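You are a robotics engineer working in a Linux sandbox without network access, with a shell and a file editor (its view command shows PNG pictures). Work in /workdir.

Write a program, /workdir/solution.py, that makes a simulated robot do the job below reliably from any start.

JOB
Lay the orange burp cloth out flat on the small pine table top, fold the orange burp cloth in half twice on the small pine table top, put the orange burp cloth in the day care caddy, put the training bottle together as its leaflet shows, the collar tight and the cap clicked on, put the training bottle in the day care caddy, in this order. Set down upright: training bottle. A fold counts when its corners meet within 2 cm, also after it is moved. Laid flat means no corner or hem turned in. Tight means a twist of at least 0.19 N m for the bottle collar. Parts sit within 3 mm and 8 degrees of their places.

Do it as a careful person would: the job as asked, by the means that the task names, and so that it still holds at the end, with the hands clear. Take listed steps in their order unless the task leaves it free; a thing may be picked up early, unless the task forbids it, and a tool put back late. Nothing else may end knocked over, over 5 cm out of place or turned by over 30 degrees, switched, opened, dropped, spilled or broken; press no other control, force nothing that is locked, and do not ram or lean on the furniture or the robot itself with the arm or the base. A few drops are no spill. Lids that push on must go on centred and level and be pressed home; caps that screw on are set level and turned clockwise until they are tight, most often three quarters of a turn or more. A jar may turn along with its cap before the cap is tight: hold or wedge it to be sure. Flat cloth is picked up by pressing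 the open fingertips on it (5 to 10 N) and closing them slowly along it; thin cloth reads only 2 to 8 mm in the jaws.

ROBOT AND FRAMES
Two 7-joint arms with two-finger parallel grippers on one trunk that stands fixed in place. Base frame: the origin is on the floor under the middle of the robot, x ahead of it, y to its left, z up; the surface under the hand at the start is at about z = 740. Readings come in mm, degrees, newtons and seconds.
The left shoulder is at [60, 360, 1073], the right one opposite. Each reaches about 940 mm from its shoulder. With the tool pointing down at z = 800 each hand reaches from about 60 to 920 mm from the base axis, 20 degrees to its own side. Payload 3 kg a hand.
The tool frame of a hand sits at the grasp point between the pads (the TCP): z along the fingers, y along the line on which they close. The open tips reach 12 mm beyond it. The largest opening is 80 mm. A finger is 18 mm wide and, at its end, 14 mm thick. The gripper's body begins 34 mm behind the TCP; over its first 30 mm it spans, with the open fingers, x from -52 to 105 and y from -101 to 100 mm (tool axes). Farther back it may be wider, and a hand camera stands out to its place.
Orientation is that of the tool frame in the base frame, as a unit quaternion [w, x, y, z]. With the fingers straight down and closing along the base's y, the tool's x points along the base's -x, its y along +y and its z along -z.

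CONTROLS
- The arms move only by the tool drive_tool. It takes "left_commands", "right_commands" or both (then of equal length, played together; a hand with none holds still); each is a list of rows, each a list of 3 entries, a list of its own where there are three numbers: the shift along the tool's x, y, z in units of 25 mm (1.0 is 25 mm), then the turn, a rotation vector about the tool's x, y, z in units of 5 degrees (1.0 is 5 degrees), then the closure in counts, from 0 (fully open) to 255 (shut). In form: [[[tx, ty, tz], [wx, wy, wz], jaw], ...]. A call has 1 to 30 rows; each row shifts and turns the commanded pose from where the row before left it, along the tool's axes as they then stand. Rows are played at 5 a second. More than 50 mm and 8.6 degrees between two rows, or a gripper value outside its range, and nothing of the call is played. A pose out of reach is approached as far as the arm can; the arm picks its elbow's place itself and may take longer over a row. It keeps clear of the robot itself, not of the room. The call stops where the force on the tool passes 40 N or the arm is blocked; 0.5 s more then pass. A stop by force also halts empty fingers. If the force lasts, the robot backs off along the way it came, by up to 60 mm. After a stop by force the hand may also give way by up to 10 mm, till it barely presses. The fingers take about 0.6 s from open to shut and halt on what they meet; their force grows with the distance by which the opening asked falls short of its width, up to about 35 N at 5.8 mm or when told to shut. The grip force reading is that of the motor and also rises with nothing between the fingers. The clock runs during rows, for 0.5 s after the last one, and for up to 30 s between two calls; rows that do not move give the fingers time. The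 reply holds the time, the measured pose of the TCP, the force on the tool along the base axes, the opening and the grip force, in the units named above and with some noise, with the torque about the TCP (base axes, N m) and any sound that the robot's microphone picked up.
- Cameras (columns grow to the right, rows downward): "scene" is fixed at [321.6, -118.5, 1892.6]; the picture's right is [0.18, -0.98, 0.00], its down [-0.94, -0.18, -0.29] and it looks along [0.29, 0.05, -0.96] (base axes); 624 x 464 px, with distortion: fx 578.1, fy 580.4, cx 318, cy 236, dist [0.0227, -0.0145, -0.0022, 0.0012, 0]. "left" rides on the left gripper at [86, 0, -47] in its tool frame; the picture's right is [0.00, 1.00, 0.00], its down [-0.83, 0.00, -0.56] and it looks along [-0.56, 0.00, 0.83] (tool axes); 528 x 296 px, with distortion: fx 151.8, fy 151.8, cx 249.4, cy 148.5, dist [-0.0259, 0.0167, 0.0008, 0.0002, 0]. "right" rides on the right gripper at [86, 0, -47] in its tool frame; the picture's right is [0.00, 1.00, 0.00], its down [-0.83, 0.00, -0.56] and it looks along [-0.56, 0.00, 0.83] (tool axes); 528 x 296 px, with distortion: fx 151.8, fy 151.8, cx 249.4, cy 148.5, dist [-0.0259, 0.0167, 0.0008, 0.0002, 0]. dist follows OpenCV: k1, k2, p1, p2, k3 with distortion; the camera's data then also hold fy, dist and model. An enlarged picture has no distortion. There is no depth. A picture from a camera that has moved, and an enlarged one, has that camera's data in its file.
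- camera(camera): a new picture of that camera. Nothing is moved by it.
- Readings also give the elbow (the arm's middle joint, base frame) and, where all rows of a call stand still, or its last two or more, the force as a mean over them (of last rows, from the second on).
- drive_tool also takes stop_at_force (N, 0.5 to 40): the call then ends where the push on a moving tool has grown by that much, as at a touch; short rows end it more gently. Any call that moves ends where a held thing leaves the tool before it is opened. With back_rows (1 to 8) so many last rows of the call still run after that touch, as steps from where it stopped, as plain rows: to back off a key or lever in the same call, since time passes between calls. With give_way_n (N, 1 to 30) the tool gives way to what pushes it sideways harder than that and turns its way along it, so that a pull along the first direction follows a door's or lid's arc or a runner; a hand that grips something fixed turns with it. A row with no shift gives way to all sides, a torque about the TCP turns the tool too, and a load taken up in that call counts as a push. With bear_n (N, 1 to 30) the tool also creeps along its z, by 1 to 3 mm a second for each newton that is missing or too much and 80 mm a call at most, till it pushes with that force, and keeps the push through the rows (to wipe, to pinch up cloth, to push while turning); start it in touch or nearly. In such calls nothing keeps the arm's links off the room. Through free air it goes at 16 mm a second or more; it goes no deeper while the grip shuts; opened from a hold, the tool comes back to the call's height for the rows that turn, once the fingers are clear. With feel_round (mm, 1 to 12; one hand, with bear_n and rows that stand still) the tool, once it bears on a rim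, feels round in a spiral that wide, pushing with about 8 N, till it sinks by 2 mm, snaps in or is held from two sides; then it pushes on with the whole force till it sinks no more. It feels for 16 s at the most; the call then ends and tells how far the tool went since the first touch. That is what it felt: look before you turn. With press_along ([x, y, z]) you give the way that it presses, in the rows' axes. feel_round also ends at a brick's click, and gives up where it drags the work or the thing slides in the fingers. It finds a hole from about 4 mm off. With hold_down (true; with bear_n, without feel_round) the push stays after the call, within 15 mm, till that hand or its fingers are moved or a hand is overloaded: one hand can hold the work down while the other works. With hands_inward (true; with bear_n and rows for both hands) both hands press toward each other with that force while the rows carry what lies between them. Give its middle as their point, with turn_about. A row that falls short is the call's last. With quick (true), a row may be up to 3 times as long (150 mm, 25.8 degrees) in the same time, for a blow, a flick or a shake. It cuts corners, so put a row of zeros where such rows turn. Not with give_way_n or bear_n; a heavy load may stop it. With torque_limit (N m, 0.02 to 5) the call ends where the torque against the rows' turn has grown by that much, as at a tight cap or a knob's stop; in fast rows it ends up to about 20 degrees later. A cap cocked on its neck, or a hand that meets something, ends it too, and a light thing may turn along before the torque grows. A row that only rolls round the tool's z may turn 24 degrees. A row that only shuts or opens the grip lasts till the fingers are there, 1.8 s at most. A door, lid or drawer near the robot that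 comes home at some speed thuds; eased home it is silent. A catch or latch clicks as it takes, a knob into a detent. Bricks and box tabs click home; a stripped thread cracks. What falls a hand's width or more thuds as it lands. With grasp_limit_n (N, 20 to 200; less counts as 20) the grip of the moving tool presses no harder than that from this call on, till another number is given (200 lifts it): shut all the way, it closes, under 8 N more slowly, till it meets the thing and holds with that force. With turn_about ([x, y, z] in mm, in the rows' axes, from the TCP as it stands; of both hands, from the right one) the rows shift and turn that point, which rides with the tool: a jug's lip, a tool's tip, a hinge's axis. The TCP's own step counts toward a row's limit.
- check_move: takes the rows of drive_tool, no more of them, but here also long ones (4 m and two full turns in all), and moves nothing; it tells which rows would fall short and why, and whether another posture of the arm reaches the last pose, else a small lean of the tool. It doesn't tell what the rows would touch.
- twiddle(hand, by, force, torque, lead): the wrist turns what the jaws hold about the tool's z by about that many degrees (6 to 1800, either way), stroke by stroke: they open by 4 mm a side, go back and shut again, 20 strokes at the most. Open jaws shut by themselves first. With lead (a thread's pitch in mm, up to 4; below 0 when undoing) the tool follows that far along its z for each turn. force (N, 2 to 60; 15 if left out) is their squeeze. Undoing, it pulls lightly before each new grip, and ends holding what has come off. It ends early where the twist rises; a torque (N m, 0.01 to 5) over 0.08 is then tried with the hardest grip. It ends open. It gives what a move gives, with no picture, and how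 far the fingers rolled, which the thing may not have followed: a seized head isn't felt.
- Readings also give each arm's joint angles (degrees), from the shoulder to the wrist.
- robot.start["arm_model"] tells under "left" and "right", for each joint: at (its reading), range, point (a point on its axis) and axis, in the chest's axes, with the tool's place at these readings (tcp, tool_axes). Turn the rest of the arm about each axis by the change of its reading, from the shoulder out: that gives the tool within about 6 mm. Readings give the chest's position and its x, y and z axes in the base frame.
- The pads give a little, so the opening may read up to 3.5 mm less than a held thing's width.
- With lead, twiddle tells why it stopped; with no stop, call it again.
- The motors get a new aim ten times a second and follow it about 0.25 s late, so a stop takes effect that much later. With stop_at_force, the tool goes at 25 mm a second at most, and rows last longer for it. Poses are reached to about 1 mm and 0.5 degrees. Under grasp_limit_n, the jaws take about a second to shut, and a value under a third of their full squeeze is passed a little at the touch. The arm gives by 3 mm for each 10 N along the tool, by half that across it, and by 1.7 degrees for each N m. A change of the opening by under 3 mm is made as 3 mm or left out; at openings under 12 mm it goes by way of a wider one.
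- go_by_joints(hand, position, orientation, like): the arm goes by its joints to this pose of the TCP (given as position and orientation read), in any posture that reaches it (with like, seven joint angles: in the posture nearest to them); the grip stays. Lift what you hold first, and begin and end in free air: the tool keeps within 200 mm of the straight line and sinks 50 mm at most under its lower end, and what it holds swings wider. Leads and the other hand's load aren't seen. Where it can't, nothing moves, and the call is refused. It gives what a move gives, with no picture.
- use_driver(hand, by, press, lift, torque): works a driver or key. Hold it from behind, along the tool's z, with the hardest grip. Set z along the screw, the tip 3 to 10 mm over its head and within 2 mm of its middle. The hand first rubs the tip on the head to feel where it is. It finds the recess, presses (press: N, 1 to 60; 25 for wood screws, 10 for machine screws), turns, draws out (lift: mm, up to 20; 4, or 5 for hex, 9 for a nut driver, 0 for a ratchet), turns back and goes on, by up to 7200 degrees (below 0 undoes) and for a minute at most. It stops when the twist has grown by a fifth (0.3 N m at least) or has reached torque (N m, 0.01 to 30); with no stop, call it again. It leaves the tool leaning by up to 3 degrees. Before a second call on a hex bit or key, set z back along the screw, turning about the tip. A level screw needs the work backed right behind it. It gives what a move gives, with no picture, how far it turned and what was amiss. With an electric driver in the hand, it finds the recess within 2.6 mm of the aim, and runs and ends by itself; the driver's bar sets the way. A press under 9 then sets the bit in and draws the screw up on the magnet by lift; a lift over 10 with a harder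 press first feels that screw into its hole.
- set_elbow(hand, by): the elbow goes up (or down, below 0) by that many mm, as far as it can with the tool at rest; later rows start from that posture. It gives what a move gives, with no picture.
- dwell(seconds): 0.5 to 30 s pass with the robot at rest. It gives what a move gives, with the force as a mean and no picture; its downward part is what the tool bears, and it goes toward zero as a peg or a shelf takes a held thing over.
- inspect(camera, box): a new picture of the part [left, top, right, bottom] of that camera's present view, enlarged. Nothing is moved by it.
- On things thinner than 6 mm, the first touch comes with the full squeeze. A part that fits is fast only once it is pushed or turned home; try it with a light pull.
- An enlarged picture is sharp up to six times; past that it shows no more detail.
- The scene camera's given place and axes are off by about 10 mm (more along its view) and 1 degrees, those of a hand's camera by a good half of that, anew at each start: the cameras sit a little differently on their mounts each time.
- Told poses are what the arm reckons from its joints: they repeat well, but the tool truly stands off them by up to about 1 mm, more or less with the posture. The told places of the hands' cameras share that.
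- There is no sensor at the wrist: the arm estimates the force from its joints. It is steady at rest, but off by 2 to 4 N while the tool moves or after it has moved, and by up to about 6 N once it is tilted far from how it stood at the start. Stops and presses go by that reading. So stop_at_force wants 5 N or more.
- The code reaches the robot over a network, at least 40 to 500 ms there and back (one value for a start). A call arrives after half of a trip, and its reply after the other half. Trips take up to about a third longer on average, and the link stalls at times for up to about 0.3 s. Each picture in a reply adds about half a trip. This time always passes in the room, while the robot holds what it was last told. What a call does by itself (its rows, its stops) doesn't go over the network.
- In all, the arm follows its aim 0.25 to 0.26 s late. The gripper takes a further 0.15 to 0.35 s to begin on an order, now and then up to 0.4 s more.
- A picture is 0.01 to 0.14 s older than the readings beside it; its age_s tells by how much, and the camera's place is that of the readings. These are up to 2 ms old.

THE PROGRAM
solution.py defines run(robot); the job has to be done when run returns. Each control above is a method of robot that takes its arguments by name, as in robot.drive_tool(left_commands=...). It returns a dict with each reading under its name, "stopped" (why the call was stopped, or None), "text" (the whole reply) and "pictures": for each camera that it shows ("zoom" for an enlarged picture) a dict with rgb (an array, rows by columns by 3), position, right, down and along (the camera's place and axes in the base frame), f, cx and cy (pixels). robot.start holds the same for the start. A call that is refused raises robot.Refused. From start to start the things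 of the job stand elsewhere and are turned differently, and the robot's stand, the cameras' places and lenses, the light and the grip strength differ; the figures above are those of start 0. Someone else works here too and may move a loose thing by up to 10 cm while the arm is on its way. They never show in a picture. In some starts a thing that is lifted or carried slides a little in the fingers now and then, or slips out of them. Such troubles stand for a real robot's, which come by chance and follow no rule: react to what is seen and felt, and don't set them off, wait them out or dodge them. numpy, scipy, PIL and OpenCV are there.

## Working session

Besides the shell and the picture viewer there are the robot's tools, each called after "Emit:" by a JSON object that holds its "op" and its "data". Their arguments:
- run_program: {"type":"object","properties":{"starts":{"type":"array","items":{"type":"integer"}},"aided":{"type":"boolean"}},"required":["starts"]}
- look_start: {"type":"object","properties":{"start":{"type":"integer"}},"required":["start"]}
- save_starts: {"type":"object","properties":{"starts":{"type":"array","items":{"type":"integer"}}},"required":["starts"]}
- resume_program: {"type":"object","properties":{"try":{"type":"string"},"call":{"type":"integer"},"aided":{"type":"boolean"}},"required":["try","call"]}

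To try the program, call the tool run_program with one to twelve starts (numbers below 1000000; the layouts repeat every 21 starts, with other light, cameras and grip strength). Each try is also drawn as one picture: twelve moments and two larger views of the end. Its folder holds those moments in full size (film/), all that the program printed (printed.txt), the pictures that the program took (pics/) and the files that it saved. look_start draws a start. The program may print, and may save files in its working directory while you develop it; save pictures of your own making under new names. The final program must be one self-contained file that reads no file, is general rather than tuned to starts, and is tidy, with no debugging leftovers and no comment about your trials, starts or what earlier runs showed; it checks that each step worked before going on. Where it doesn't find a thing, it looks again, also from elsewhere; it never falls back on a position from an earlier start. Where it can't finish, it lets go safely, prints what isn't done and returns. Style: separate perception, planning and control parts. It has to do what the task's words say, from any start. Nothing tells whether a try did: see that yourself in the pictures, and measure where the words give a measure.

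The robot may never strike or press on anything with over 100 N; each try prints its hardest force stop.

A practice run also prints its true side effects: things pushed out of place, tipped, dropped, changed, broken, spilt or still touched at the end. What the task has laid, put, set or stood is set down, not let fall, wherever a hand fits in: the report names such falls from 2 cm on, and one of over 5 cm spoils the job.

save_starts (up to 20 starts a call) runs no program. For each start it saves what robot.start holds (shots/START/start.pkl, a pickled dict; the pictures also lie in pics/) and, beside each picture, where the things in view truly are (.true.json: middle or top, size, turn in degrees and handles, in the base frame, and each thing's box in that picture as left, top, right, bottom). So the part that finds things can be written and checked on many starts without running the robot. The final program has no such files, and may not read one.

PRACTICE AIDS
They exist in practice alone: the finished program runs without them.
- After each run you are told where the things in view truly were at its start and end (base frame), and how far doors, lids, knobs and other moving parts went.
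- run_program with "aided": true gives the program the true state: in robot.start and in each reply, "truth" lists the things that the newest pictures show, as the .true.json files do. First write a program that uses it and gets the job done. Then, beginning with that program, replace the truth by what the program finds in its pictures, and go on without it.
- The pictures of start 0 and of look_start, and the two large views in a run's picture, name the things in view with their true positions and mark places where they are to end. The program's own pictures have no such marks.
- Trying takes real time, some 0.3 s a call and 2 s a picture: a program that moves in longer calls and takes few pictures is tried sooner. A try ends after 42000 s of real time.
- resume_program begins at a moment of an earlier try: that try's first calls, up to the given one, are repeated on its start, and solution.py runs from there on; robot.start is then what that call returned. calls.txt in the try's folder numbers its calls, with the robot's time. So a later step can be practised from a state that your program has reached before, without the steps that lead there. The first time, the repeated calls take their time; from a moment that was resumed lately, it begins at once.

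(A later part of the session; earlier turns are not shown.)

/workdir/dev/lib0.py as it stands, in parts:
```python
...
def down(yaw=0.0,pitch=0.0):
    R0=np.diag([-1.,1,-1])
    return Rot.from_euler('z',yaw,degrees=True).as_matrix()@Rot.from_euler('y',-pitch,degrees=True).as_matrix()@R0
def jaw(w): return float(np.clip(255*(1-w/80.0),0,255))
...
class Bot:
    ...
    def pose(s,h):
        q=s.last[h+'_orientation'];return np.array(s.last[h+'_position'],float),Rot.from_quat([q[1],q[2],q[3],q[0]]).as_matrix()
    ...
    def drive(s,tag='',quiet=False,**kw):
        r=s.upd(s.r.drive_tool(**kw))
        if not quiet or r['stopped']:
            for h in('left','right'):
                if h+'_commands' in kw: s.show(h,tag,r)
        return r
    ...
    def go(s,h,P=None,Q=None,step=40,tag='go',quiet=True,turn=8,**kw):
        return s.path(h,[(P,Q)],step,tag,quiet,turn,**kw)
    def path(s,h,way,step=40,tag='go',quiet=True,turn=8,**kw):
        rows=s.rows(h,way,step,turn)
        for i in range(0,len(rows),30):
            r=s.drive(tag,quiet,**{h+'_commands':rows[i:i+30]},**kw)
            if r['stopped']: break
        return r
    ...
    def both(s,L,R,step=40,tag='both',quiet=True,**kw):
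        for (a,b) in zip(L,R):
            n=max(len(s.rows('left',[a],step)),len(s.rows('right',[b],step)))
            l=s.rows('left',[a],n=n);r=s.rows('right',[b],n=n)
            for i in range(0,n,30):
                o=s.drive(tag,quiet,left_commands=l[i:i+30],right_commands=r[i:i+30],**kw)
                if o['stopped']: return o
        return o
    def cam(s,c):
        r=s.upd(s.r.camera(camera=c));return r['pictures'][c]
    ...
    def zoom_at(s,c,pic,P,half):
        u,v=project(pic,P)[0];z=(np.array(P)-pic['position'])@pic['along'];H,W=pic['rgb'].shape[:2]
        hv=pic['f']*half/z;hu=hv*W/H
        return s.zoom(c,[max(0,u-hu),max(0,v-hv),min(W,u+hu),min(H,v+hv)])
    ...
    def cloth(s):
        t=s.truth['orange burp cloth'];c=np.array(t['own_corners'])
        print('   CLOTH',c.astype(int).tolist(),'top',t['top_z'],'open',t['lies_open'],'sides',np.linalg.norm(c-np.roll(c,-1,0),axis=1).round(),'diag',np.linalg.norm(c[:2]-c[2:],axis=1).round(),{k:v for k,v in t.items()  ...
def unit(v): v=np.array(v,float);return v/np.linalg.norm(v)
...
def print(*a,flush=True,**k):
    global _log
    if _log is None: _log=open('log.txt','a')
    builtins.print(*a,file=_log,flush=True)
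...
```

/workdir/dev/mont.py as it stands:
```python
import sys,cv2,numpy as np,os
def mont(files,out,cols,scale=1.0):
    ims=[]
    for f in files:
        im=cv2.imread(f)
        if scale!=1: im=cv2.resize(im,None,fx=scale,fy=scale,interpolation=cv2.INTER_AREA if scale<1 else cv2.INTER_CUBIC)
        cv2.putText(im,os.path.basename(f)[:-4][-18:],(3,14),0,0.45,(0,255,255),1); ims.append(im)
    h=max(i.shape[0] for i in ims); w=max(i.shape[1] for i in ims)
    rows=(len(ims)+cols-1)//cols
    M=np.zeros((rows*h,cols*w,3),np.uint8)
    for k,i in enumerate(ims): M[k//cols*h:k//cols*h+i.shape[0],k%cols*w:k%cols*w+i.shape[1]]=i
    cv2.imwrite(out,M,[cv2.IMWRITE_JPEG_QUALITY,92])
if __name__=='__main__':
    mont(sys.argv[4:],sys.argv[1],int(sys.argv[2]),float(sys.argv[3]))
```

```bash
cd /workdir; cut -c1-220 runs/014_start15/log.txt; ls runs/014_start15/pics/*zoom.png | tr '\n' ' '
```

```text
   CLOTH [[470, -242, 741], [747, -252, 741], [740, 121, 741], [464, 119, 741]] top 749.0 open 0.97 sides [277. 373. 276. 361.] diag [452. 467.] {}
TRIAL 1 A 44 14 7 4 [ 710.76 -236.7 ] -92.0675418046211
[27.4/8] touch right [711.0, -236.6, 753.8] F=[-0.7, 0.8, -0.8] w=43.7 g=0.2 ['stopped in row 7 (right hand): the force on the tool changed by as muc']
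[28.6/12] bear right [711.7, -236.5, 753.6] F=[-2.3, 0.9, 8.2] w=43.7 g=0.2 
[35.4/29] multi right [712.2, -236.3, 753.7] F=[-1.4, -0.3, 8.2] w=2.0 g=42.7 
[36.2/32] go right [710.6, -236.8, 764.1] F=[-1.7, 0.7, -1.7] w=2.0 g=42.8 
   CLOTH [[492, -257, 741], [724, -250, 741], [739, 122, 741], [465, 110, 741]] top 769.0 open 0.93 sides [232. 372. 274. 368.] diag [452. 443.] {}
[37.5/37] go right [711.7, -236.4, 753.8] F=[-2.9, 0.7, 0.1] w=2.0 g=43.0 ['stopped in row 1 (right hand): the force on the tool passed its limit ']
   CLOTH [[488, -253, 741], [757, -250, 741], [739, 122, 741], [465, 110, 741]] top 747.0 open 0.97 sides [269. 372. 274. 364.] diag [451. 464.] {}
TRIAL 3 A 44 14 7 4 [501.85  97.6 ] 92.50770172706626
[46.6/51] touch left [502.0, 97.5, 753.8] F=[0.2, 0.6, 1.8] w=44.0 g=0.0 ['stopped in row 7 (left hand): the force on the tool changed by as much']
[47.8/55] bear left [502.1, 97.5, 753.5] F=[-1.5, 1.2, 7.9] w=44.0 g=0.1 
[55.9/77] multi left [501.7, 97.3, 753.5] F=[-1.1, -0.4, 7.0] w=2.2 g=21.7 
[56.7/79] go left [501.3, 97.9, 765.1] F=[-1.5, 0.1, 0.2] w=2.2 g=22.1 
   CLOTH [[488, -254, 741], [761, -239, 741], [721, 133, 741], [488, 112, 741]] top 770.0 open 0.96 sides [273. 374. 234. 366.] diag [452. 445.] {}
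[58.0/84] go left [501.5, 97.4, 753.5] F=[-1.3, -0.8, 1.1] w=2.2 g=21.8 ['stopped in row 1 (left hand): the force on the tool passed its limit a']
   CLOTH [[488, -254, 741], [761, -239, 741], [726, 129, 741], [461, 112, 741]] top 748.0 open 0.97 sides [273. 370. 266. 367.] diag [451. 462.] {}
TRIAL 0 D 44 26 7 4 [ 519.69 -217.95] -41.31797359302675
[65.6/95] touch right [520.3, -217.4, 764.0] F=[-1.7, 0.1, 0.6] w=44.5 g=0.0 ['stopped in row 3 (right hand): the force on the tool changed by as muc']
[66.8/96] bear right [520.2, -218.0, 764.7] F=[-3.4, -1.6, 5.8] w=44.5 g=0.0 
[71.0/100] multi right [520.7, -218.1, 764.7] F=[-2.7, 0.6, 7.4] w=0.0 g=33.7 
[71.8/102] go right [520.5, -217.4, 776.7] F=[-1.6, -0.6, -1.7] w=0.0 g=33.4 
   CLOTH [[488, -254, 741], [761, -239, 741], [726, 129, 741], [461, 112, 741]] top 748.0 open 0.97 sides [273. 370. 266. 367.] diag [451. 462.] {}
[73.1/103] go right [520.1, -217.3, 766.0] F=[0.1, 1.5, -1.6] w=10.1 g=0.1 ['stopped in row 1 (right hand): the force on the tool passed its limit ']
   CLOTH [[488, -254, 741], [761, -239, 741], [726, 129, 741], [461, 112, 741]] top 748.0 open 0.97 sides [273. 370. 266. 367.] diag [451. 462.] {}
TRIAL 1 D 36 26 7 4 [ 727.65 -210.3 ] -130.7110290004939
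[82.5/113] touch right [727.8, -210.9, 754.2] F=[-2.7, 1.0, 0.2] w=36.1 g=0.0 ['stopped in row 6 (right hand): the force on the tool changed by as muc']
[83.7/116] bear right [728.8, -210.7, 753.6] F=[-3.1, -0.7, 7.5] w=36.1 g=0.0 
[95.2/144] multi right [729.3, -210.6, 753.7] F=[-1.7, 1.0, 7.7] w=1.7 g=43.2 
[96.0/147] go right [727.2, -210.5, 765.6] F=[-1.8, 0.6, -1.4] w=1.7 g=42.9 
   CLOTH [[496, -262, 741], [753, -223, 741], [733, 123, 741], [462, 97, 741]] top 765.0 open 0.97 sides [260. 347. 272. 361.] diag [452. 433.] {}
[97.2/151] go right [728.8, -210.6, 754.0] F=[-1.5, 0.8, 0.2] w=1.7 g=42.8 ['stopped in row 1 (right hand): the force on the tool passed its limit ']
   CLOTH [[496, -262, 741], [770, -237, 741], [733, 122, 741], [462, 97, 741]] top 752.0 open 0.98 sides [275. 361. 272. 361.] diag [451. 454.] {}
TRIAL 3 D 56 26 7 6 [503.57  62.54] 50.340437430699495
[105.5/164] touch left [503.4, 62.5, 753.7] F=[-0.8, -0.6, 2.0] w=56.0 g=0.9 ['stopped in row 7 (left hand): the force on the tool changed by as much']
[106.7/167] bear left [503.7, 62.3, 753.4] F=[-2.2, 0.6, 8.5] w=56.3 g=0.5 
[113.5/186] multi left [503.9, 62.5, 753.4] F=[-2.6, -0.2, 8.1] w=2.0 g=43.3 
[114.3/189] go left [503.7, 62.4, 765.4] F=[-0.5, -1.2, 0.7] w=2.0 g=42.4 
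   CLOTH [[488, -255, 741], [758, -224, 741], [717, 135, 741], [482, 77, 741]] top 775.0 open 0.94 sides [272. 361. 242. 332.] diag [452. 408.] {}
[115.6/194] go left [503.9, 63.1, 753.5] F=[-1.5, 0.1, 2.1] w=2.0 g=43.3 ['stopped in row 1 (left hand): the force on the tool passed its limit a']
   CLOTH [[488, -255, 741], [758, -224, 741], [717, 135, 741], [458, 99, 741]] top 757.0 open 0.97 sides [272. 361. 261. 355.] diag [452. 441.] {}
TRIAL 0 A 36 14 10 4 [ 518.61 -237.4 ] -83.45027565887983
[124.4/208] touch right [519.7, -237.0, 754.9] F=[-2.3, 0.5, 0.4] w=35.8 g=0.2 ['stopped in row 7 (right hand): the force on the tool changed by as muc']
[125.7/212] bear right [520.2, -237.3, 754.3] F=[-2.7, 3.1, 10.5] w=35.8 g=0.0 
[129.1/222] multi right [520.1, -237.2, 754.4] F=[-0.5, 1.5, 9.2] w=0.0 g=33.4 
[129.9/224] go right [519.1, -237.2, 766.0] F=[-2.6, -0.8, -0.9] w=0.0 g=33.4 
   CLOTH [[488, -254, 741], [758, -224, 741], [717, 135, 741], [458, 99, 741]] top 757.0 open 0.97 sides [272. 361. 261. 354.] diag [451. 441.] {}
[131.1/227] go right [519.4, -237.3, 754.9] F=[-1.6, 1.2, 0.0] w=0.0 g=8.0 ['stopped in row 1 (right hand): the force on the tool passed its limit ']
   CLOTH [[488, -254, 741], [758, -224, 741], [717, 135, 741], [458, 99, 741]] top 757.0 open 0.97 sides [272. 361. 261. 354.] diag [451. 441.] {}
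TRIAL 1 A 56 10 7 6 [ 718.64 -214.29] -83.65980825409011
[139.6/239] touch right [718.7, -212.9, 754.0] F=[-0.3, 0.9, 1.0] w=56.0 g=0.0 ['stopped in row 7 (right hand): the force on the tool changed by as muc']
[140.8/242] bear right [719.1, -212.8, 753.7] F=[-0.6, 0.9, 6.1] w=56.0 g=0.1 
[146.3/255] multi right [719.8, -212.7, 753.8] F=[-1.4, 1.4, 0.1] w=7.6 g=0.0 ['stopped in row 8 (right hand): the held thing left the tool; the comma']
[147.6/259] go right [719.6, -212.7, 768.8] F=[-1.4, 1.0, -1.9] w=2.0 g=43.2 
   CLOTH [[508, -262, 741], [730, -227, 741], [715, 138, 741], [455, 98, 741]] top 773.0 open 0.94 sides [225. 365. 263. 364.] diag [450. 426.] {}
   CLOTH [[495, -255, 741], [763, -225, 741], [715, 138, 741], [455, 98, 741]] top 754.0 open 0.98 sides [270. 366. 263. 355.] diag [450. 446.] {}
TRIAL 3 A 36 14 7 8 [488.2   88.95] 98.7461622625552
[157.7/280] touch left [488.3, 88.5, 753.5] F=[-1.2, -0.4, 1.5] w=36.4 g=0.1 ['stopped in row 7 (left hand): the force on the tool changed by as much']
[158.9/283] bear left [488.6, 88.4, 753.3] F=[-2.7, 0.3, 8.2] w=36.4 g=0.0 
[162.3/296] multi left [488.5, 88.2, 753.4] F=[-1.1, -1.0, 5.2] w=1.4 g=43.0 
[163.1/299] go left [488.4, 89.2, 766.0] F=[-0.2, -0.9, 0.6] w=1.4 g=43.5 
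   CLOTH [[488, -249, 741], [758, -219, 741], [703, 147, 741], [452, 85, 744]] top 763.0 open 0.95 sides [272. 370. 259. 336.] diag [451. 431.] {}
[164.4/305] go left [489.1, 88.4, 753.8] F=[-2.0, 0.1, 2.4] w=1.4 g=42.7 ['stopped in row 1 (left hand): the force on the tool passed its limit a']
   CLOTH [[488, -249, 741], [758, -219, 741], [703, 147, 741], [435, 93, 741]] top 752.0 open 0.97 sides [272. 370. 273. 346.] diag [451. 449.] {}
runs/014_start15/pics/014_zoom.png runs/014_start15/pics/016_zoom.png runs/014_start15/pics/025_zoom.png runs/014_start15/pics/029_zoom.png runs/014_start15/pics/039_zoom.png runs/014_start15/pics/043_zoom.png runs/014_start15/pics/052_zoom.png runs/014_start15/pics/056_zoom.png runs/014_start15/pics/066_zoom.png runs/014_start15/pics/070_zoom.png runs/014_start15/pics/079_zoom.png runs/014_start15/pics/083_zoom.png runs/014_start15/pics/092_zoom.png runs/014_start15/pics/096_zoom.png runs/014_start15/pics/105_zoom.png runs/014_start15/pics/109_zoom.png runs/014_start15/pics/118_zoom.png runs/014_start15/pics/122_zoom.png 
```

```bash
cd /workdir; P=runs/014_start15/pics; python3 dev/mont.py view/a.jpg 4 0.7 $P/025_zoom.png $P/039_zoom.png $P/066_zoom.png $P/079_zoom.png $P/092_zoom.png $P/105_zoom.png $P/118_zoom.png $P/122_zoom.png
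```

```text
(no output)
```

View /workdir/view/a.jpg

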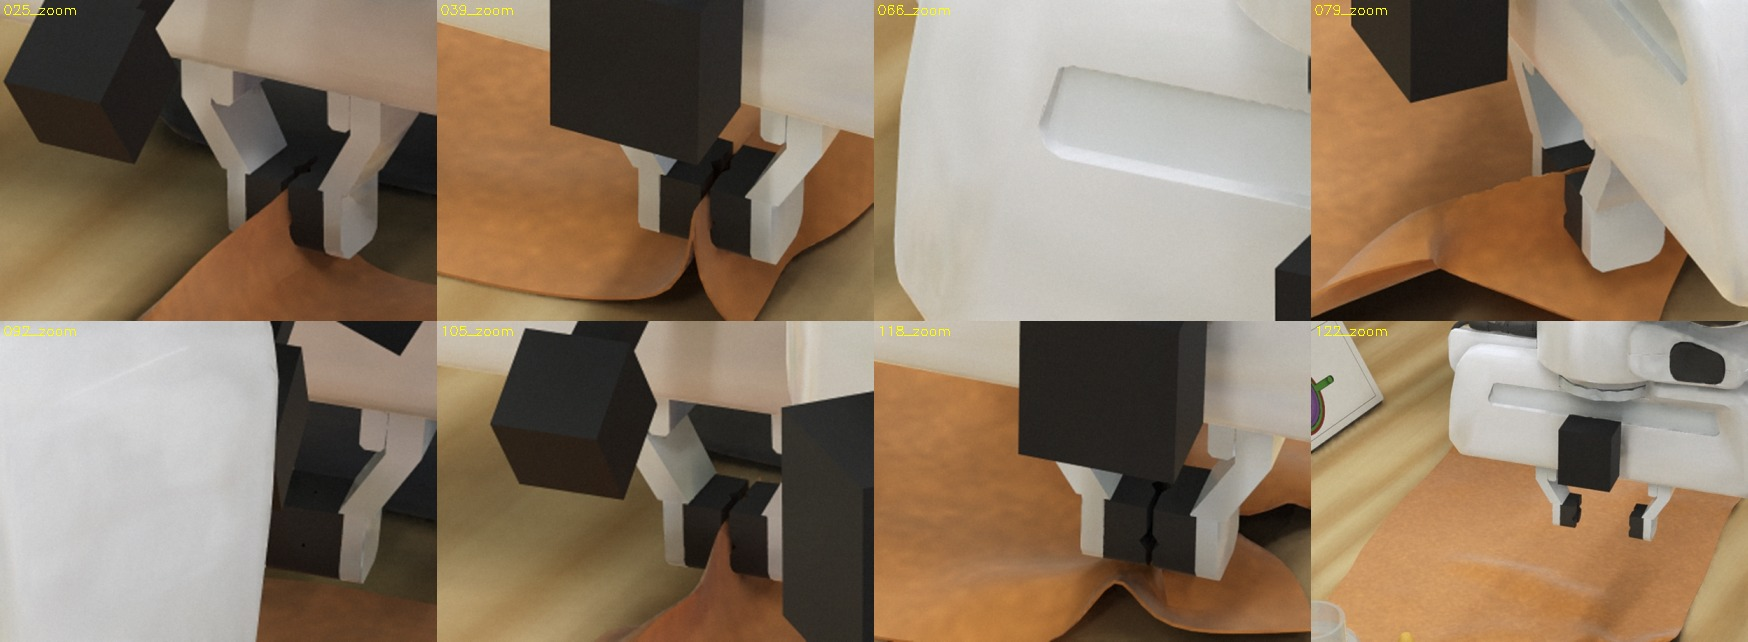

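```bash
cd /workdir; cat > dev/layouts.py <<'EOF'
import json,glob,numpy as np
def load(s):
    T={}
    for f in sorted(glob.glob(f'/workdir/shots/{s}/pics/*.true.json')):
        for t in json.load(open(f))['things']: T.setdefault(t['name'],t)
    return T
if __name__=='__main__':
  for s in range(21):
    T=load(s); c=np.array(T['small pine table top']['top'][:2])
    cl=np.array(T['orange burp cloth']['own_corners'])[:,:2]
    P=' '.join(f"{n.split()[-1][:4]}({T[n]['centre'][0]-c[0]:.0f},{T[n]['centre'][1]-c[1]:.0f})" for n in ['training bottle','name band','handle ring','air vent','bottle nipple','bottle collar','travel cap','bottle leaflet'] if n in T)
    print(s,c.astype(int),'c0',(cl[0]-c).astype(int),'c2',(cl[2]-c).astype(int),'r0=%d'%np.hypot(*(cl[0]+[17,22]-[60,-360])),P, T.get('bottle leaflet',{}).get('yaw'))
EOF
python3 dev/layouts.py; for r in 008 009 010; do echo == $r; cut -c1-200 runs/${r}_start19/log.txt 2>/dev/null| head -30 ; done
```

```text
0 [710 -82] c0 [-269  -92] c2 [-90 121] r0=449 bott(-122,200) band(30,204) ring(-252,254) vent(-292,421) nipp(-143,378) coll(-51,315) cap(119,361) None
1 [760 -82] c0 [-201  -93] c2 [12 85] r0=555 bott(-116,205) band(61,293) ring(-320,378) vent(-204,269) nipp(-296,258) coll(-199,381) cap(-48,379) leaf(193,6) -96.0
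2 [810 -32] c0 [-198  -82] c2 [-42 149] r0=628 bott(-79,316) band(-31,206) ring(-312,304) vent(-124,419) nipp(12,324) coll(-175,208) cap(-265,442) None
3 [ 710 -133] c0 [-182 -126] c2 [-24 102] r0=500 bott(46,453) band(-17,195) ring(-288,238) vent(-169,392) nipp(-131,186) coll(-102,296) cap(-9,350) None
4 [760 -32] c0 [-205 -128] c2 [-67 114] r0=558 bott(82,336) band(3,198) ring(-118,360) vent(-278,339) nipp(-320,197) coll(-102,202) cap(-14,364) None
5 [610 -82] c0 [-221 -112] c2 [-27  86] r0=393 bott(-121,375) band(7,151) ring(-264,280) vent(-262,403) nipp(-134,256) coll(88,372) cap(85,287) leaf(239,99) -88.0
6 [710 -83] c0 [-257 -127] c2 [-65  74] r0=444 bott(-72,381) band(49,293) ring(-255,255) vent(-233,400) nipp(-73,260) coll(32,460) cap(31,166) None
7 [710 -82] c0 [-248 -125] c2 [-84  99] r0=454 bott(-91,315) band(61,121) ring(-246,362) vent(-123,394) nipp(-268,238) coll(70,370) cap(-28,398) leaf(231,-31) -92.0
8 [ 810 -132] c0 [-172 -135] c2 [-5 86] r0=606 bott(-18,384) band(-94,241) ring(-302,291) vent(-257,413) nipp(-197,260) coll(-164,343) cap(5,264) None
9 [760 -33] c0 [-186 -132] c2 [-11  84] r0=573 bott(-109,252) band(20,266) ring(-276,330) vent(-217,216) nipp(-191,375) coll(-93,376) cap(102,401) leaf(193,-55) -101.0
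10 [610 -83] c0 [-283  -78] c2 [-98 129] r0=359 bott(-180,229) band(-47,306) ring(-279,300) vent(-56,396) nipp(45,156) coll(-182,347) cap(190,273) None
11 [610 -82] c0 [-232 -129] c2 [-62  91] r0=376 bott(-286,457) band(5,166) ring(-290,307) vent(-196,349) nipp(-124,251) coll(-120,353) cap(20,337) leaf(203,-46) -88.0
12 [ 710 -133] c0 [-217  -90] c2 [-31 117] r0=477 bott(-151,258) band(76,197) ring(-274,268) vent(-79,415) nipp(-206,370) coll(159,345) cap(-31,218) None
13 [710 -33] c0 [-258 -101] c2 [-49  84] r0=478 bott(-141,297) band(-58,188) ring(-252,338) vent(56,300) nipp(-217,208) coll(-110,401) cap(53,377) None
14 [710 -83] c0 [-174  -75] c2 [ 14 130] r0=541 bott(136,358) band(-146,225) ring(-253,343) vent(-167,302) nipp(-299,215) coll(18,201) cap(25,368) None
15 [760 -82] c0 [-255 -114] c2 [-51  76] r0=498 bott(-139,313) band(14,193) ring(-273,367) vent(-287,228) nipp(-152,230) coll(-124,405) cap(47,313) None
16 [710 -82] c0 [-242 -130] c2 [-50  72] r0=457 bott(-68,224) band(68,183) ring(-235,322) vent(-246,428) nipp(-234,227) coll(-120,351) cap(43,392) leaf(237,-36) -87.0
17 [710 -33] c0 [-193 -136] c2 [-27  88] r0=519 bott(-88,247) band(32,266) ring(-319,410) vent(-299,285) nipp(166,282) coll(-199,234) cap(-139,408) leaf(189,-38) -85.0
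18 [610 -82] c0 [-292  -89] c2 [-101  113] r0=346 bott(-69,293) band(155,346) ring(-302,371) vent(-195,229) nipp(32,245) coll(-295,240) cap(183,248) leaf(184,-75) -96.0
19 [710 -82] c0 [-215  -65] c2 [-27 140] r0=509 bott(-182,272) band(-56,177) ring(-312,281) vent(-217,424) nipp(-87,291) coll(-102,380) cap(55,441) None
20 [ 660 -132] c0 [-266 -110] c2 [-63  80] r0=377 bott(-130,246) band(-24,434) ring(-249,305) vent(-196,460) nipp(-125,355) coll(-20,325) cap(136,384) leaf(188,-54) -99.0
== 008
== 009
== 010
```

```bash
cd /workdir; for r in 006 007 008 009 010 011 012; do echo == $r; (cat runs/${r}_start19/printed.txt; cat runs/${r}_start19/log.txt) 2>/dev/null| grep -n -i "limit" | cut -c1-220 | head -8; done; grep -n "" runs/008_start19/printed.txt | cut -c1-200 | head -40
```

```text
== 006
13:[69.5 /30] at bottle nipple left p=[622.5, 206.9, 793.2] F=[-1.1, -0.2, 3.7] T=[0.0, 0.16, 0.06] w=55.5 g=0.0 ['stops so far: 1, the hardest at 49 N', 'stopped in row 4 (left hand): the force on the tool passed its li
== 007
== 008
== 009
9:[36.5 /26] multi left p=[424.4, 46.0, 754.4] F=[-0.5, -0.3, 1.4] T=[-0.05, 0.1, 0.15] w=2.0 g=0.0 ['stops so far: 1, the hardest at 62 N', 'stopped in row 13 (right hand): the force on the tool passed its limit at 62 N
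10:[36.5 /26] multi right p=[400.5, -224.5, 753.6] F=[-3.9, -3.1, 18.5] T=[0.11, 0.09, 0.11] w=1.8 g=34.3 ['stops so far: 1, the hardest at 62 N', 'stopped in row 13 (right hand): the force on the tool passed its limit a
== 010
6:[32.9 /10] bear right p=[400.1, -261.8, 754.1] F=[1.3, -0.1, 0.3] T=[0.06, 0.05, 0.07] w=20.0 g=0.0 ['stops so far: 1, the hardest at 61 N', 'stopped in row 8 (right hand): the force on the tool passed its limit at 61 
7:[34.4 /13] shut right p=[399.8, -261.8, 753.6] F=[-0.8, -1.7, 1.2] T=[0.18, -0.16, 0.1] w=6.0 g=0.1 ['stops so far: 2, the hardest at 61 N', 'stopped in row 2 (right hand): the force on the tool passed its limit at 54 
20:[53.5 /54] multi left p=[669.2, 46.8, 766.7] F=[1.1, 1.4, 0.2] T=[-0.21, -0.03, 0.13] w=0.0 g=19.2 ['stops so far: 3, the hardest at 61 N', 'stopped in row 4 (right hand): the force on the tool passed its limit at 45 
21:[53.5 /54] multi right p=[636.9, -296.5, 765.6] F=[0.8, -0.6, -0.4] T=[0.07, 0.1, -0.02] w=0.0 g=20.0 ['stops so far: 3, the hardest at 61 N', 'stopped in row 4 (right hand): the force on the tool passed its limit at 
== 011
7:[82.3 /116]  right p=[404.9, -259.8, 753.7] F=[-0.9, -1.4, -0.1] T=[0.18, -0.12, 0.19] w=36.0 g=0.1 ['stops so far: 1, the hardest at 45 N', 'stopped in row 3 (right hand): the force on the tool passed its limit at 45 
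30:deeper 82.3 z 753.7 F [-0.9, -1.4, -0.1] w 36.0 0.1 stopped in row 3 (right hand): the force on the tool passed its limit at 45 N (the reading
== 012
2:[36.4 /18]  right p=[405.7, -260.5, 753.7] F=[-1.0, -1.4, -0.4] T=[0.18, -0.12, 0.15] w=0.0 g=28.4 ['stops so far: 1, the hardest at 55 N', 'stopped in row 4 (right hand): the force on the tool passed its limit at 55 N
3:[39.0 /25]  right p=[405.8, -260.2, 753.9] F=[0.6, -0.2, -0.7] T=[0.05, -0.01, 0.16] w=0.0 g=27.6 ['stops so far: 2, the hardest at 55 N', 'stopped in row 3 (right hand): the force on the tool passed its limit at 48 N 
5:[50.1 /48]  right p=[440.3, -239.3, 753.1] F=[-3.8, -1.3, 12.1] T=[-0.04, 0.07, 0.07] w=36.2 g=1.1 ['stops so far: 3, the hardest at 55 N', 'stopped in row 1 (right hand): the force on the tool passed its limit at 47 N
12:deeper 36.4 z 753.7 F [-1.0, -1.4, -0.4] w 0.0  stopped in row 4 (right hand): the force on the tool passed its limit at 55 N (the reading
14:deeper 39.0 z 753.9 F [0.6, -0.2, -0.7] w 0.0  stopped in row 3 (right hand): the force on the tool passed its limit at 48 N (the reading
20:deeper 50.1 z 753.1 F [-3.8, -1.3, 12.1] w 36.2  stopped in row 1 (right hand): the force on the tool passed its limit at 47 N (the reading
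1:   CLOTH [[495, -147, 741], [732, -209, 746], [683, 58, 741], [444, 118, 743]] top 776.0 open 0.6 sides [245. 272. 246. 270.] diag [278. 436.] {}
2:   CLOTH [[495, -147, 741], [732, -209, 746], [683, 58, 741], [444, 118, 743]] top 776.0 open 0.6 sides [245. 272. 246. 270.] diag [278. 436.] {}
3:[3.2 /3] both left p=[666.2, 39.0, 950.8] F=[-0.5, 0.5, 1.1] T=[-0.09, 0.04, -0.14] w=0.0 g=27.9 
4:[3.2 /3] both right p=[511.2, -128.6, 949.3] F=[-0.8, -0.6, -0.6] T=[0.07, -0.11, -0.02] w=0.0 g=27.1 
5:[4.8 /5] both left p=[666.0, 38.8, 789.3] F=[0.3, 1.6, 1.5] T=[-0.33, 0.16, 0.15] w=0.0 g=28.2 
6:[4.8 /5] both right p=[512.2, -127.9, 789.7] F=[-1.2, -0.7, -1.4] T=[0.03, -0.21, -0.01] w=0.0 g=28.1 
7:[7.8 /9] go left p=[666.2, 39.6, 754.5] F=[-1.1, 0.7, 1.7] T=[0.03, -0.05, 0.12] w=0.0 g=28.1 ["stopped in row 11 (left hand): the force on the tool changed by as much as was asked; the commanded po
8:[10.7 /17] go right p=[512.3, -128.1, 753.4] F=[-1.0, -0.6, 0.8] T=[0.18, -0.06, 0.09] w=0.0 g=28.0 ["stopped in row 12 (right hand): the force on the tool changed by as much as was asked; the comma
9:   CLOTH [[496, -147, 740], [732, -209, 746], [684, 57, 740], [445, 118, 742]] top 775.0 open 0.6 sides [244. 270. 247. 270.] diag [277. 435.] {}
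10:[12.2 /22] hold left p=[667.1, 39.2, 754.3] F=[-1.9, 2.0, 6.9] T=[-0.09, -0.05, -0.18] w=0.0 g=27.5 
11:[13.8 /27] drag right p=[490.0, -153.1, 753.4] F=[0.9, 0.4, 4.1] T=[0.04, 0.12, 0.07] w=0.0 g=28.1 
12:   CLOTH [[473, -172, 740], [735, -208, 746], [685, 57, 740], [445, 118, 742]] top 775.0 open 0.65 sides [265. 270. 248. 291.] diag [312. 436.] {}
13:[15.7 /34] drag right p=[466.6, -178.2, 753.6] F=[0.7, -0.9, 5.8] T=[0.3, -0.04, 0.04] w=0.0 g=28.4 
14:   CLOTH [[450, -197, 740], [721, -230, 741], [685, 57, 740], [445, 118, 742]] top 775.0 open 0.73 sides [273. 289. 248. 315.] diag [346. 444.] {}
15:[17.5 /40] drag right p=[442.8, -204.4, 753.6] F=[1.0, -0.1, 5.5] T=[0.15, 0.0, 0.06] w=0.0 g=28.0 
16:   CLOTH [[426, -223, 740], [698, -258, 741], [685, 57, 740], [445, 118, 741]] top 775.0 open 0.82 sides [274. 315. 248. 342.] diag [381. 453.] {}
17:[19.3 /47] drag right p=[419.5, -230.1, 753.4] F=[1.2, 1.9, 6.5] T=[-0.01, 0.05, 0.13] w=0.0 g=27.3 
18:   CLOTH [[403, -249, 740], [675, -282, 741], [685, 57, 740], [442, 121, 741]] top 771.0 open 0.9 sides [274. 339. 251. 372.] diag [416. 466.] {}
19:[21.1 /54] drag right p=[396.2, -255.1, 753.5] F=[1.1, 1.3, 5.0] T=[0.05, -0.05, 0.06] w=0.0 g=28.2 
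20:   CLOTH [[379, -274, 740], [652, -310, 741], [685, 57, 740], [420, 97, 741]] top 746.0 open 0.97 sides [275. 368. 268. 373.] diag [451. 468.] {}
21:   CLOTH [[381, -273, 741], [651, -310, 741], [686, 55, 741], [420, 97, 741]] top 746.0 open 0.97 sides [273. 367. 269. 372.] diag [448. 468.] {}
```

```bash
cd /workdir; python3 dev/mont.py view/a.jpg 3 0.8 shots/8/pics/000_scene.png shots/6/pics/000_scene.png shots/1/pics/000_scene.png shots/14/pics/000_scene.png shots/2/pics/000_scene.png shots/20/pics/000_scene.png
```

```text
(no output)
```

View /workdir/view/a.jpg

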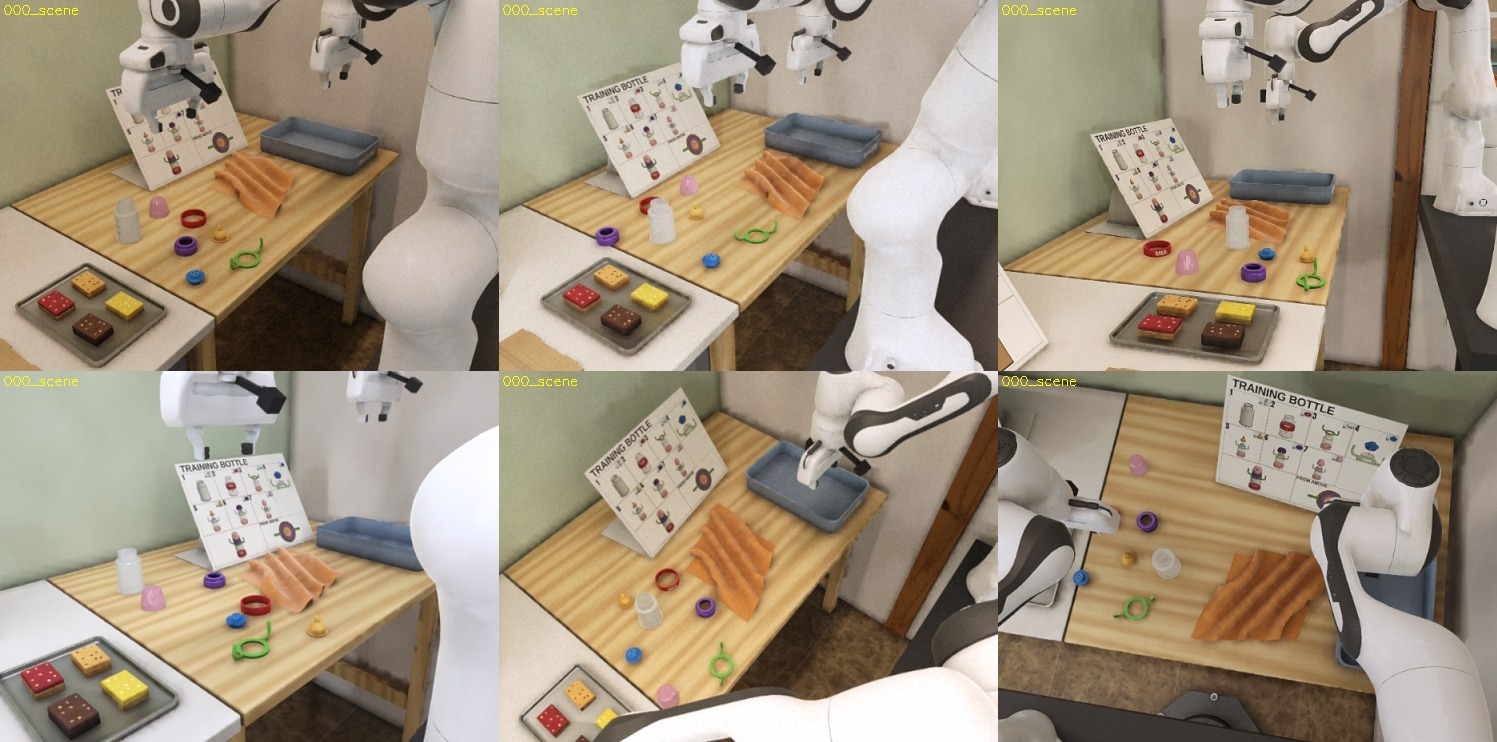

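```bash
cd /workdir; cat >> dev/lib0.py <<'EOF'
def _pinch2(s,hs,W,F=7,dw=4,z0=760):
    for h in hs:
        s.go(h,[*s.pose(h)[0][:2],z0],None,10)
        s.drive('touch',**{h+'_commands':[[[0,0,1.5/25],[0,0,0],s.jaw[h]]]*20},stop_at_force=5)
    s.multi({h:[(None,None)]*3 for h in hs},bear_n=F,quiet=False)
    ws=list(np.arange(W-dw,5,-dw))+[0]
    for k in range(3):
        r=s.multi({h:[(None,None)]*len(ws) for h in hs},ws,quiet=False,bear_n=F)
        if not r['stopped']: break
        w=max(s.last[h+'_width'] for h in hs); ws=[x for x in ws if x<w-3] or [0]
Bot.pinch2=_pinch2
EOF
cat > solution.py <<'EOF'
import sys; sys.path.insert(0,'/workdir/dev')
from lib0 import *
def run(robot):
    b=Bot(robot); sc=robot.start['pictures']['scene']
    c=b.cloth()[:,:2]
    T=np.array([[520,-320],[792,-320],[792,52],[520,52.]])
    def snap(P=None,hf=150): b.zoom_at('scene',sc,[*T.mean(0),780] if P is None else P,hf); return b.cloth()[:,:2]
    d=unit(c[2]-c[0]); D=unit(T[2]-T[0]); I=45
    b.jaw={'left':255,'right':255}
    for z in (950,790): b.both([([*(c[2]-28*d),z],down(90))],[([*(c[0]+I*d),z],down(-90))])
    b.touch(['left','right'],770,1.5)
    pl,pr=b.pose('left')[0],b.pose('right')[0]
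    n=25
    b.multi({'left':[(pl+(np.array([*(T[2]-28*D),pl[2]])-pl)*(i+1)/n,None) for i in range(n)],'right':[(pr+(np.array([*(T[0]+I*D),pr[2]])-pr)*(i+1)/n,None) for i in range(n)]},quiet=False,bear_n=5)
    b.both([(b.pose('left')[0]+[0,0,150],None)],[(b.pose('right')[0]+[0,0,150],None)]); c=snap()
    u=unit(c[1]-c[0]+c[2]-c[3]); v=np.array([-u[1],u[0]]); yaw=np.degrees(np.arctan2(u[1],u[0]))
    W=42; m=13; a=m+W/2; s=38
    P={'right':c[1]-a*u+s*v,'left':c[2]-a*u-s*v}; Y={'right':yaw-90,'left':yaw+90}
    b.jaw={'left':jaw(W),'right':jaw(W)}
    for z in (900,775): b.both([([*P['left'],z],down(Y['left']))],[([*P['right'],z],down(Y['right']))],step=25)
    b.pinch2(['left','right'],W)
    b.both([(b.pose('left')[0]+[0,0,15],None)],[(b.pose('right')[0]+[0,0,15],None)]); c=snap()
    G={'right':c[0]+(m+W)*u+s*v,'left':c[3]+(m+W)*u-s*v}
    p0={h:b.pose(h)[0] for h in P}
    def arc(h,t): return np.array([*((G[h]-p0[h][:2])*(1-np.cos(t))/2),np.sin(t)*80])
    TT=np.linspace(0,np.pi,25)
    for seg in (TT[1:9],TT[9:14],TT[14:19],TT[19:]):
        b.multi({h:[(p0[h]+arc(h,t),down(Y[h])) for t in seg] for h in P},quiet=False); snap()
    snap(b.pose('left')[0]-[0,0,10],50)
    b.multi({h:[(None,None)]*2 for h in P},[30,70],quiet=False)
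    snap(b.pose('left')[0]-[0,0,10],50)
    b.both([(b.pose('left')[0]+[-30,0,40],None),(b.pose('left')[0]+[-30,0,150],None)],[(b.pose('right')[0]+[-30,0,40],None),(b.pose('right')[0]+[-30,0,150],None)],step=15); snap()
    b.cam('right');b.cam('left')
EOF
```

```text
(no output)
```

Emit:
{"op": "run_program", "data": {"starts": [8], "aided": true}}

```text
start 8: the program ran to its end; ended at 57 s after 36 calls; force stops 0; side effects: none; picture: runs/015_start8/film.png
truly, at the start (base frame, mm): orange burp cloth middle [720.0, -158.0, 751.0], its own corners [[638.0, -267.0, 741.0], [879.0, -307.0, 746.0], [805.0, -46.0, 741.0], [561.0, -9.0, 742.0]], 60% lying open; small pine table top top [810.0, -132.0, 740.0], turned 90.0 degrees; day caddy top [670.0, -445.0, 744.0], turned -90.0 degrees; training bottle middle [792.0, 252.0, 789.0], turned -177.0 degrees; name band middle [716.0, 109.0, 749.0], turned 138.0 degrees; handle ring middle [508.0, 159.0, 757.0], turned -93.0 degrees; air vent middle [553.0, 281.0, 751.0], turned 30.0 degrees; bottle nipple middle [613.0, 128.0, 758.0], turned 6.0 degrees; bottle collar middle [646.0, 211.0, 752.0], turned -45.0 degrees; travel cap middle [815.0, 132.0, 761.0], turned 134.0 degrees; lemon bar middle [600.0, 433.0, 754.0], turned -89.0 degrees; chocolate chip blondie middle [710.0, 433.0, 754.0], turned -93.0 degrees; small baking sheet middle [655.0, 470.0, 746.0], turned -90.0 degrees; fudge brownie middle [600.0, 508.0, 754.0], turned -87.0 degrees; day care caddy middle [670.0, -445.0, 770.0], turned -90.0 degrees; raspberry bar middle [710.0, 508.0, 754.0], turned -91.0 degrees
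truly, at the end (base frame, mm): orange burp cloth middle [647.0, -191.0, 744.0], its own corners [[511.0, -322.0, 741.0], [781.0, -339.0, 750.0], [799.0, -57.0, 741.0], [529.0, -9.0, 741.0]], 80% lying open; small pine table top top [810.0, -132.0, 740.0], turned 90.0 degrees; day caddy top [670.0, -444.0, 744.0], turned -90.0 degrees; training bottle middle [792.0, 252.0, 789.0], turned -177.0 degrees; name band middle [716.0, 109.0, 749.0], turned 138.0 degrees; handle ring middle [508.0, 159.0, 757.0], turned -93.0 degrees; air vent middle [553.0, 281.0, 751.0], turned 30.0 degrees; bottle nipple middle [613.0, 128.0, 758.0], turned 6.0 degrees; bottle collar middle [646.0, 211.0, 752.0], turned -45.0 degrees; travel cap middle [815.0, 132.0, 761.0], turned 134.0 degrees; day care caddy middle [670.0, -444.0, 770.0], turned -90.0 degrees
```

```bash
cd /workdir; R=$(ls -d runs/* | tail -1); cut -c1-200 $R/log.txt; python3 dev/mont.py view/a.jpg 4 0.75 $R/pics/*zoom.png $(ls $R/pics/*right.png | tail -1) $(ls $R/pics/*left.png | tail -1)
```

```text
   CLOTH [[638, -267, 741], [879, -307, 746], [805, -46, 741], [561, -9, 742]] top 776.0 open 0.6 sides [244. 271. 247. 269.] diag [277. 436.] {}
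[11.4/9] touch left [759.5, -26.7, 752.8] F=[0.4, 0.4, 0.7] w=0.0 g=26.7 ['stopped in row 15 (left hand): the force on the tool changed by as muc']
[17.4/21] touch right [655.3, -229.1, 754.2] F=[1.5, 0.0, 1.7] w=0.0 g=26.8 ['stopped in row 13 (right hand): the force on the tool changed by as mu']
[18.6/25] press left [759.6, -26.8, 752.8] F=[2.2, -0.8, 2.3] w=0.0 g=26.6 
[18.6/25] press right [655.5, -229.0, 753.8] F=[1.1, -0.4, 4.9] w=0.0 g=26.2 
[24.3/42] multi left [774.1, 26.6, 752.8] F=[-1.1, -6.7, 4.7] w=0.0 g=26.3 
[24.3/42] multi right [546.1, -284.6, 754.0] F=[3.9, 1.3, 5.4] w=0.0 g=26.6 
   CLOTH [[514, -313, 741], [782, -339, 750], [799, -57, 741], [529, -9, 741]] top 768.0 open 0.79 sides [269. 283. 274. 304.] diag [383. 416.] {}
[33.5/52] touch left [761.9, -27.6, 766.6] F=[1.2, 0.3, 1.9] w=42.0 g=0.1 ['left hand out of reach, approached as far as the arm can: row 15 (row ']
[37.8/60] touch right [667.6, -292.2, 754.3] F=[1.0, 0.6, 3.0] w=41.4 g=0.1 ['stopped in row 7 (right hand): the force on the tool changed by as muc']
[39.1/64] multi left [761.3, -27.4, 762.0] F=[1.7, -0.5, 1.4] w=42.0 g=0.0 
[39.1/64] multi right [667.4, -292.2, 754.0] F=[0.9, -0.8, 6.8] w=41.4 g=0.0 
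[40.5/68] multi left [760.5, -26.6, 755.2] F=[0.4, -0.9, 0.5] w=34.2 g=0.1 ['left hand out of reach, approached as far as the arm can: row 2 (row 2']
[40.5/68] multi right [667.7, -292.1, 753.9] F=[1.0, -1.4, 6.9] w=33.6 g=0.0 ['left hand out of reach, approached as far as the arm can: row 2 (row 2']
   CLOTH [[514, -313, 741], [782, -339, 750], [799, -57, 741], [529, -9, 741]] top 769.0 open 0.79 sides [269. 283. 274. 304.] diag [383. 416.] {}
[44.3/73] multi left [715.5, -34.1, 839.0] F=[1.7, 0.1, -0.5] w=0.0 g=26.1 
[44.3/73] multi right [643.8, -289.6, 835.8] F=[2.2, 0.8, 2.0] w=0.0 g=26.6 
   CLOTH [[514, -313, 741], [782, -339, 750], [799, -57, 741], [529, -9, 741]] top 769.0 open 0.79 sides [269. 283. 274. 304.] diag [383. 416.] {}
[46.1/75] multi left [657.1, -42.5, 849.7] F=[0.3, -0.3, 0.0] w=0.0 g=26.0 
[46.1/75] multi right [614.3, -286.8, 847.4] F=[2.2, 0.7, 0.1] w=0.0 g=26.1 
   CLOTH [[514, -313, 741], [782, -339, 750], [799, -57, 741], [529, -9, 741]] top 769.0 open 0.79 sides [269. 283. 274. 304.] diag [383. 416.] {}
[47.9/77] multi left [606.0, -49.9, 827.7] F=[1.7, -0.3, 0.6] w=0.0 g=26.3 
[47.9/77] multi right [587.3, -283.1, 823.4] F=[1.9, 0.3, -0.4] w=0.0 g=26.3 
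   CLOTH [[514, -313, 741], [782, -339, 750], [799, -57, 741], [529, -9, 741]] top 769.0 open 0.79 sides [269. 283. 274. 304.] diag [383. 416.] {}
[50.0/80] multi left [578.6, -54.4, 770.0] F=[1.5, -0.2, 0.5] w=0.0 g=25.6 
[50.0/80] multi right [573.6, -283.0, 767.6] F=[1.1, -0.6, 0.8] w=0.0 g=26.6 
   CLOTH [[514, -313, 741], [782, -339, 750], [799, -57, 741], [529, -9, 741]] top 769.0 open 0.79 sides [269. 283. 274. 304.] diag [383. 416.] {}
   CLOTH [[514, -313, 741], [782, -339, 750], [799, -57, 741], [529, -9, 741]] top 769.0 open 0.79 sides [269. 283. 274. 304.] diag [383. 416.] {}
[52.0/85] multi left [578.6, -54.3, 770.0] F=[1.6, -0.3, 0.5] w=69.9 g=0.1 
[52.0/85] multi right [573.5, -283.1, 767.5] F=[1.2, -0.5, 0.4] w=69.9 g=0.0 
   CLOTH [[511, -321, 741], [781, -339, 750], [799, -57, 741], [529, -9, 741]] top 769.0 open 0.8 sides [271. 283. 274. 313.] diag [391. 415.] {}
   CLOTH [[511, -322, 741], [781, -339, 750], [799, -57, 741], [529, -9, 741]] top 769.0 open 0.8 sides [271. 283. 274. 314.] diag [391. 415.] {}
```

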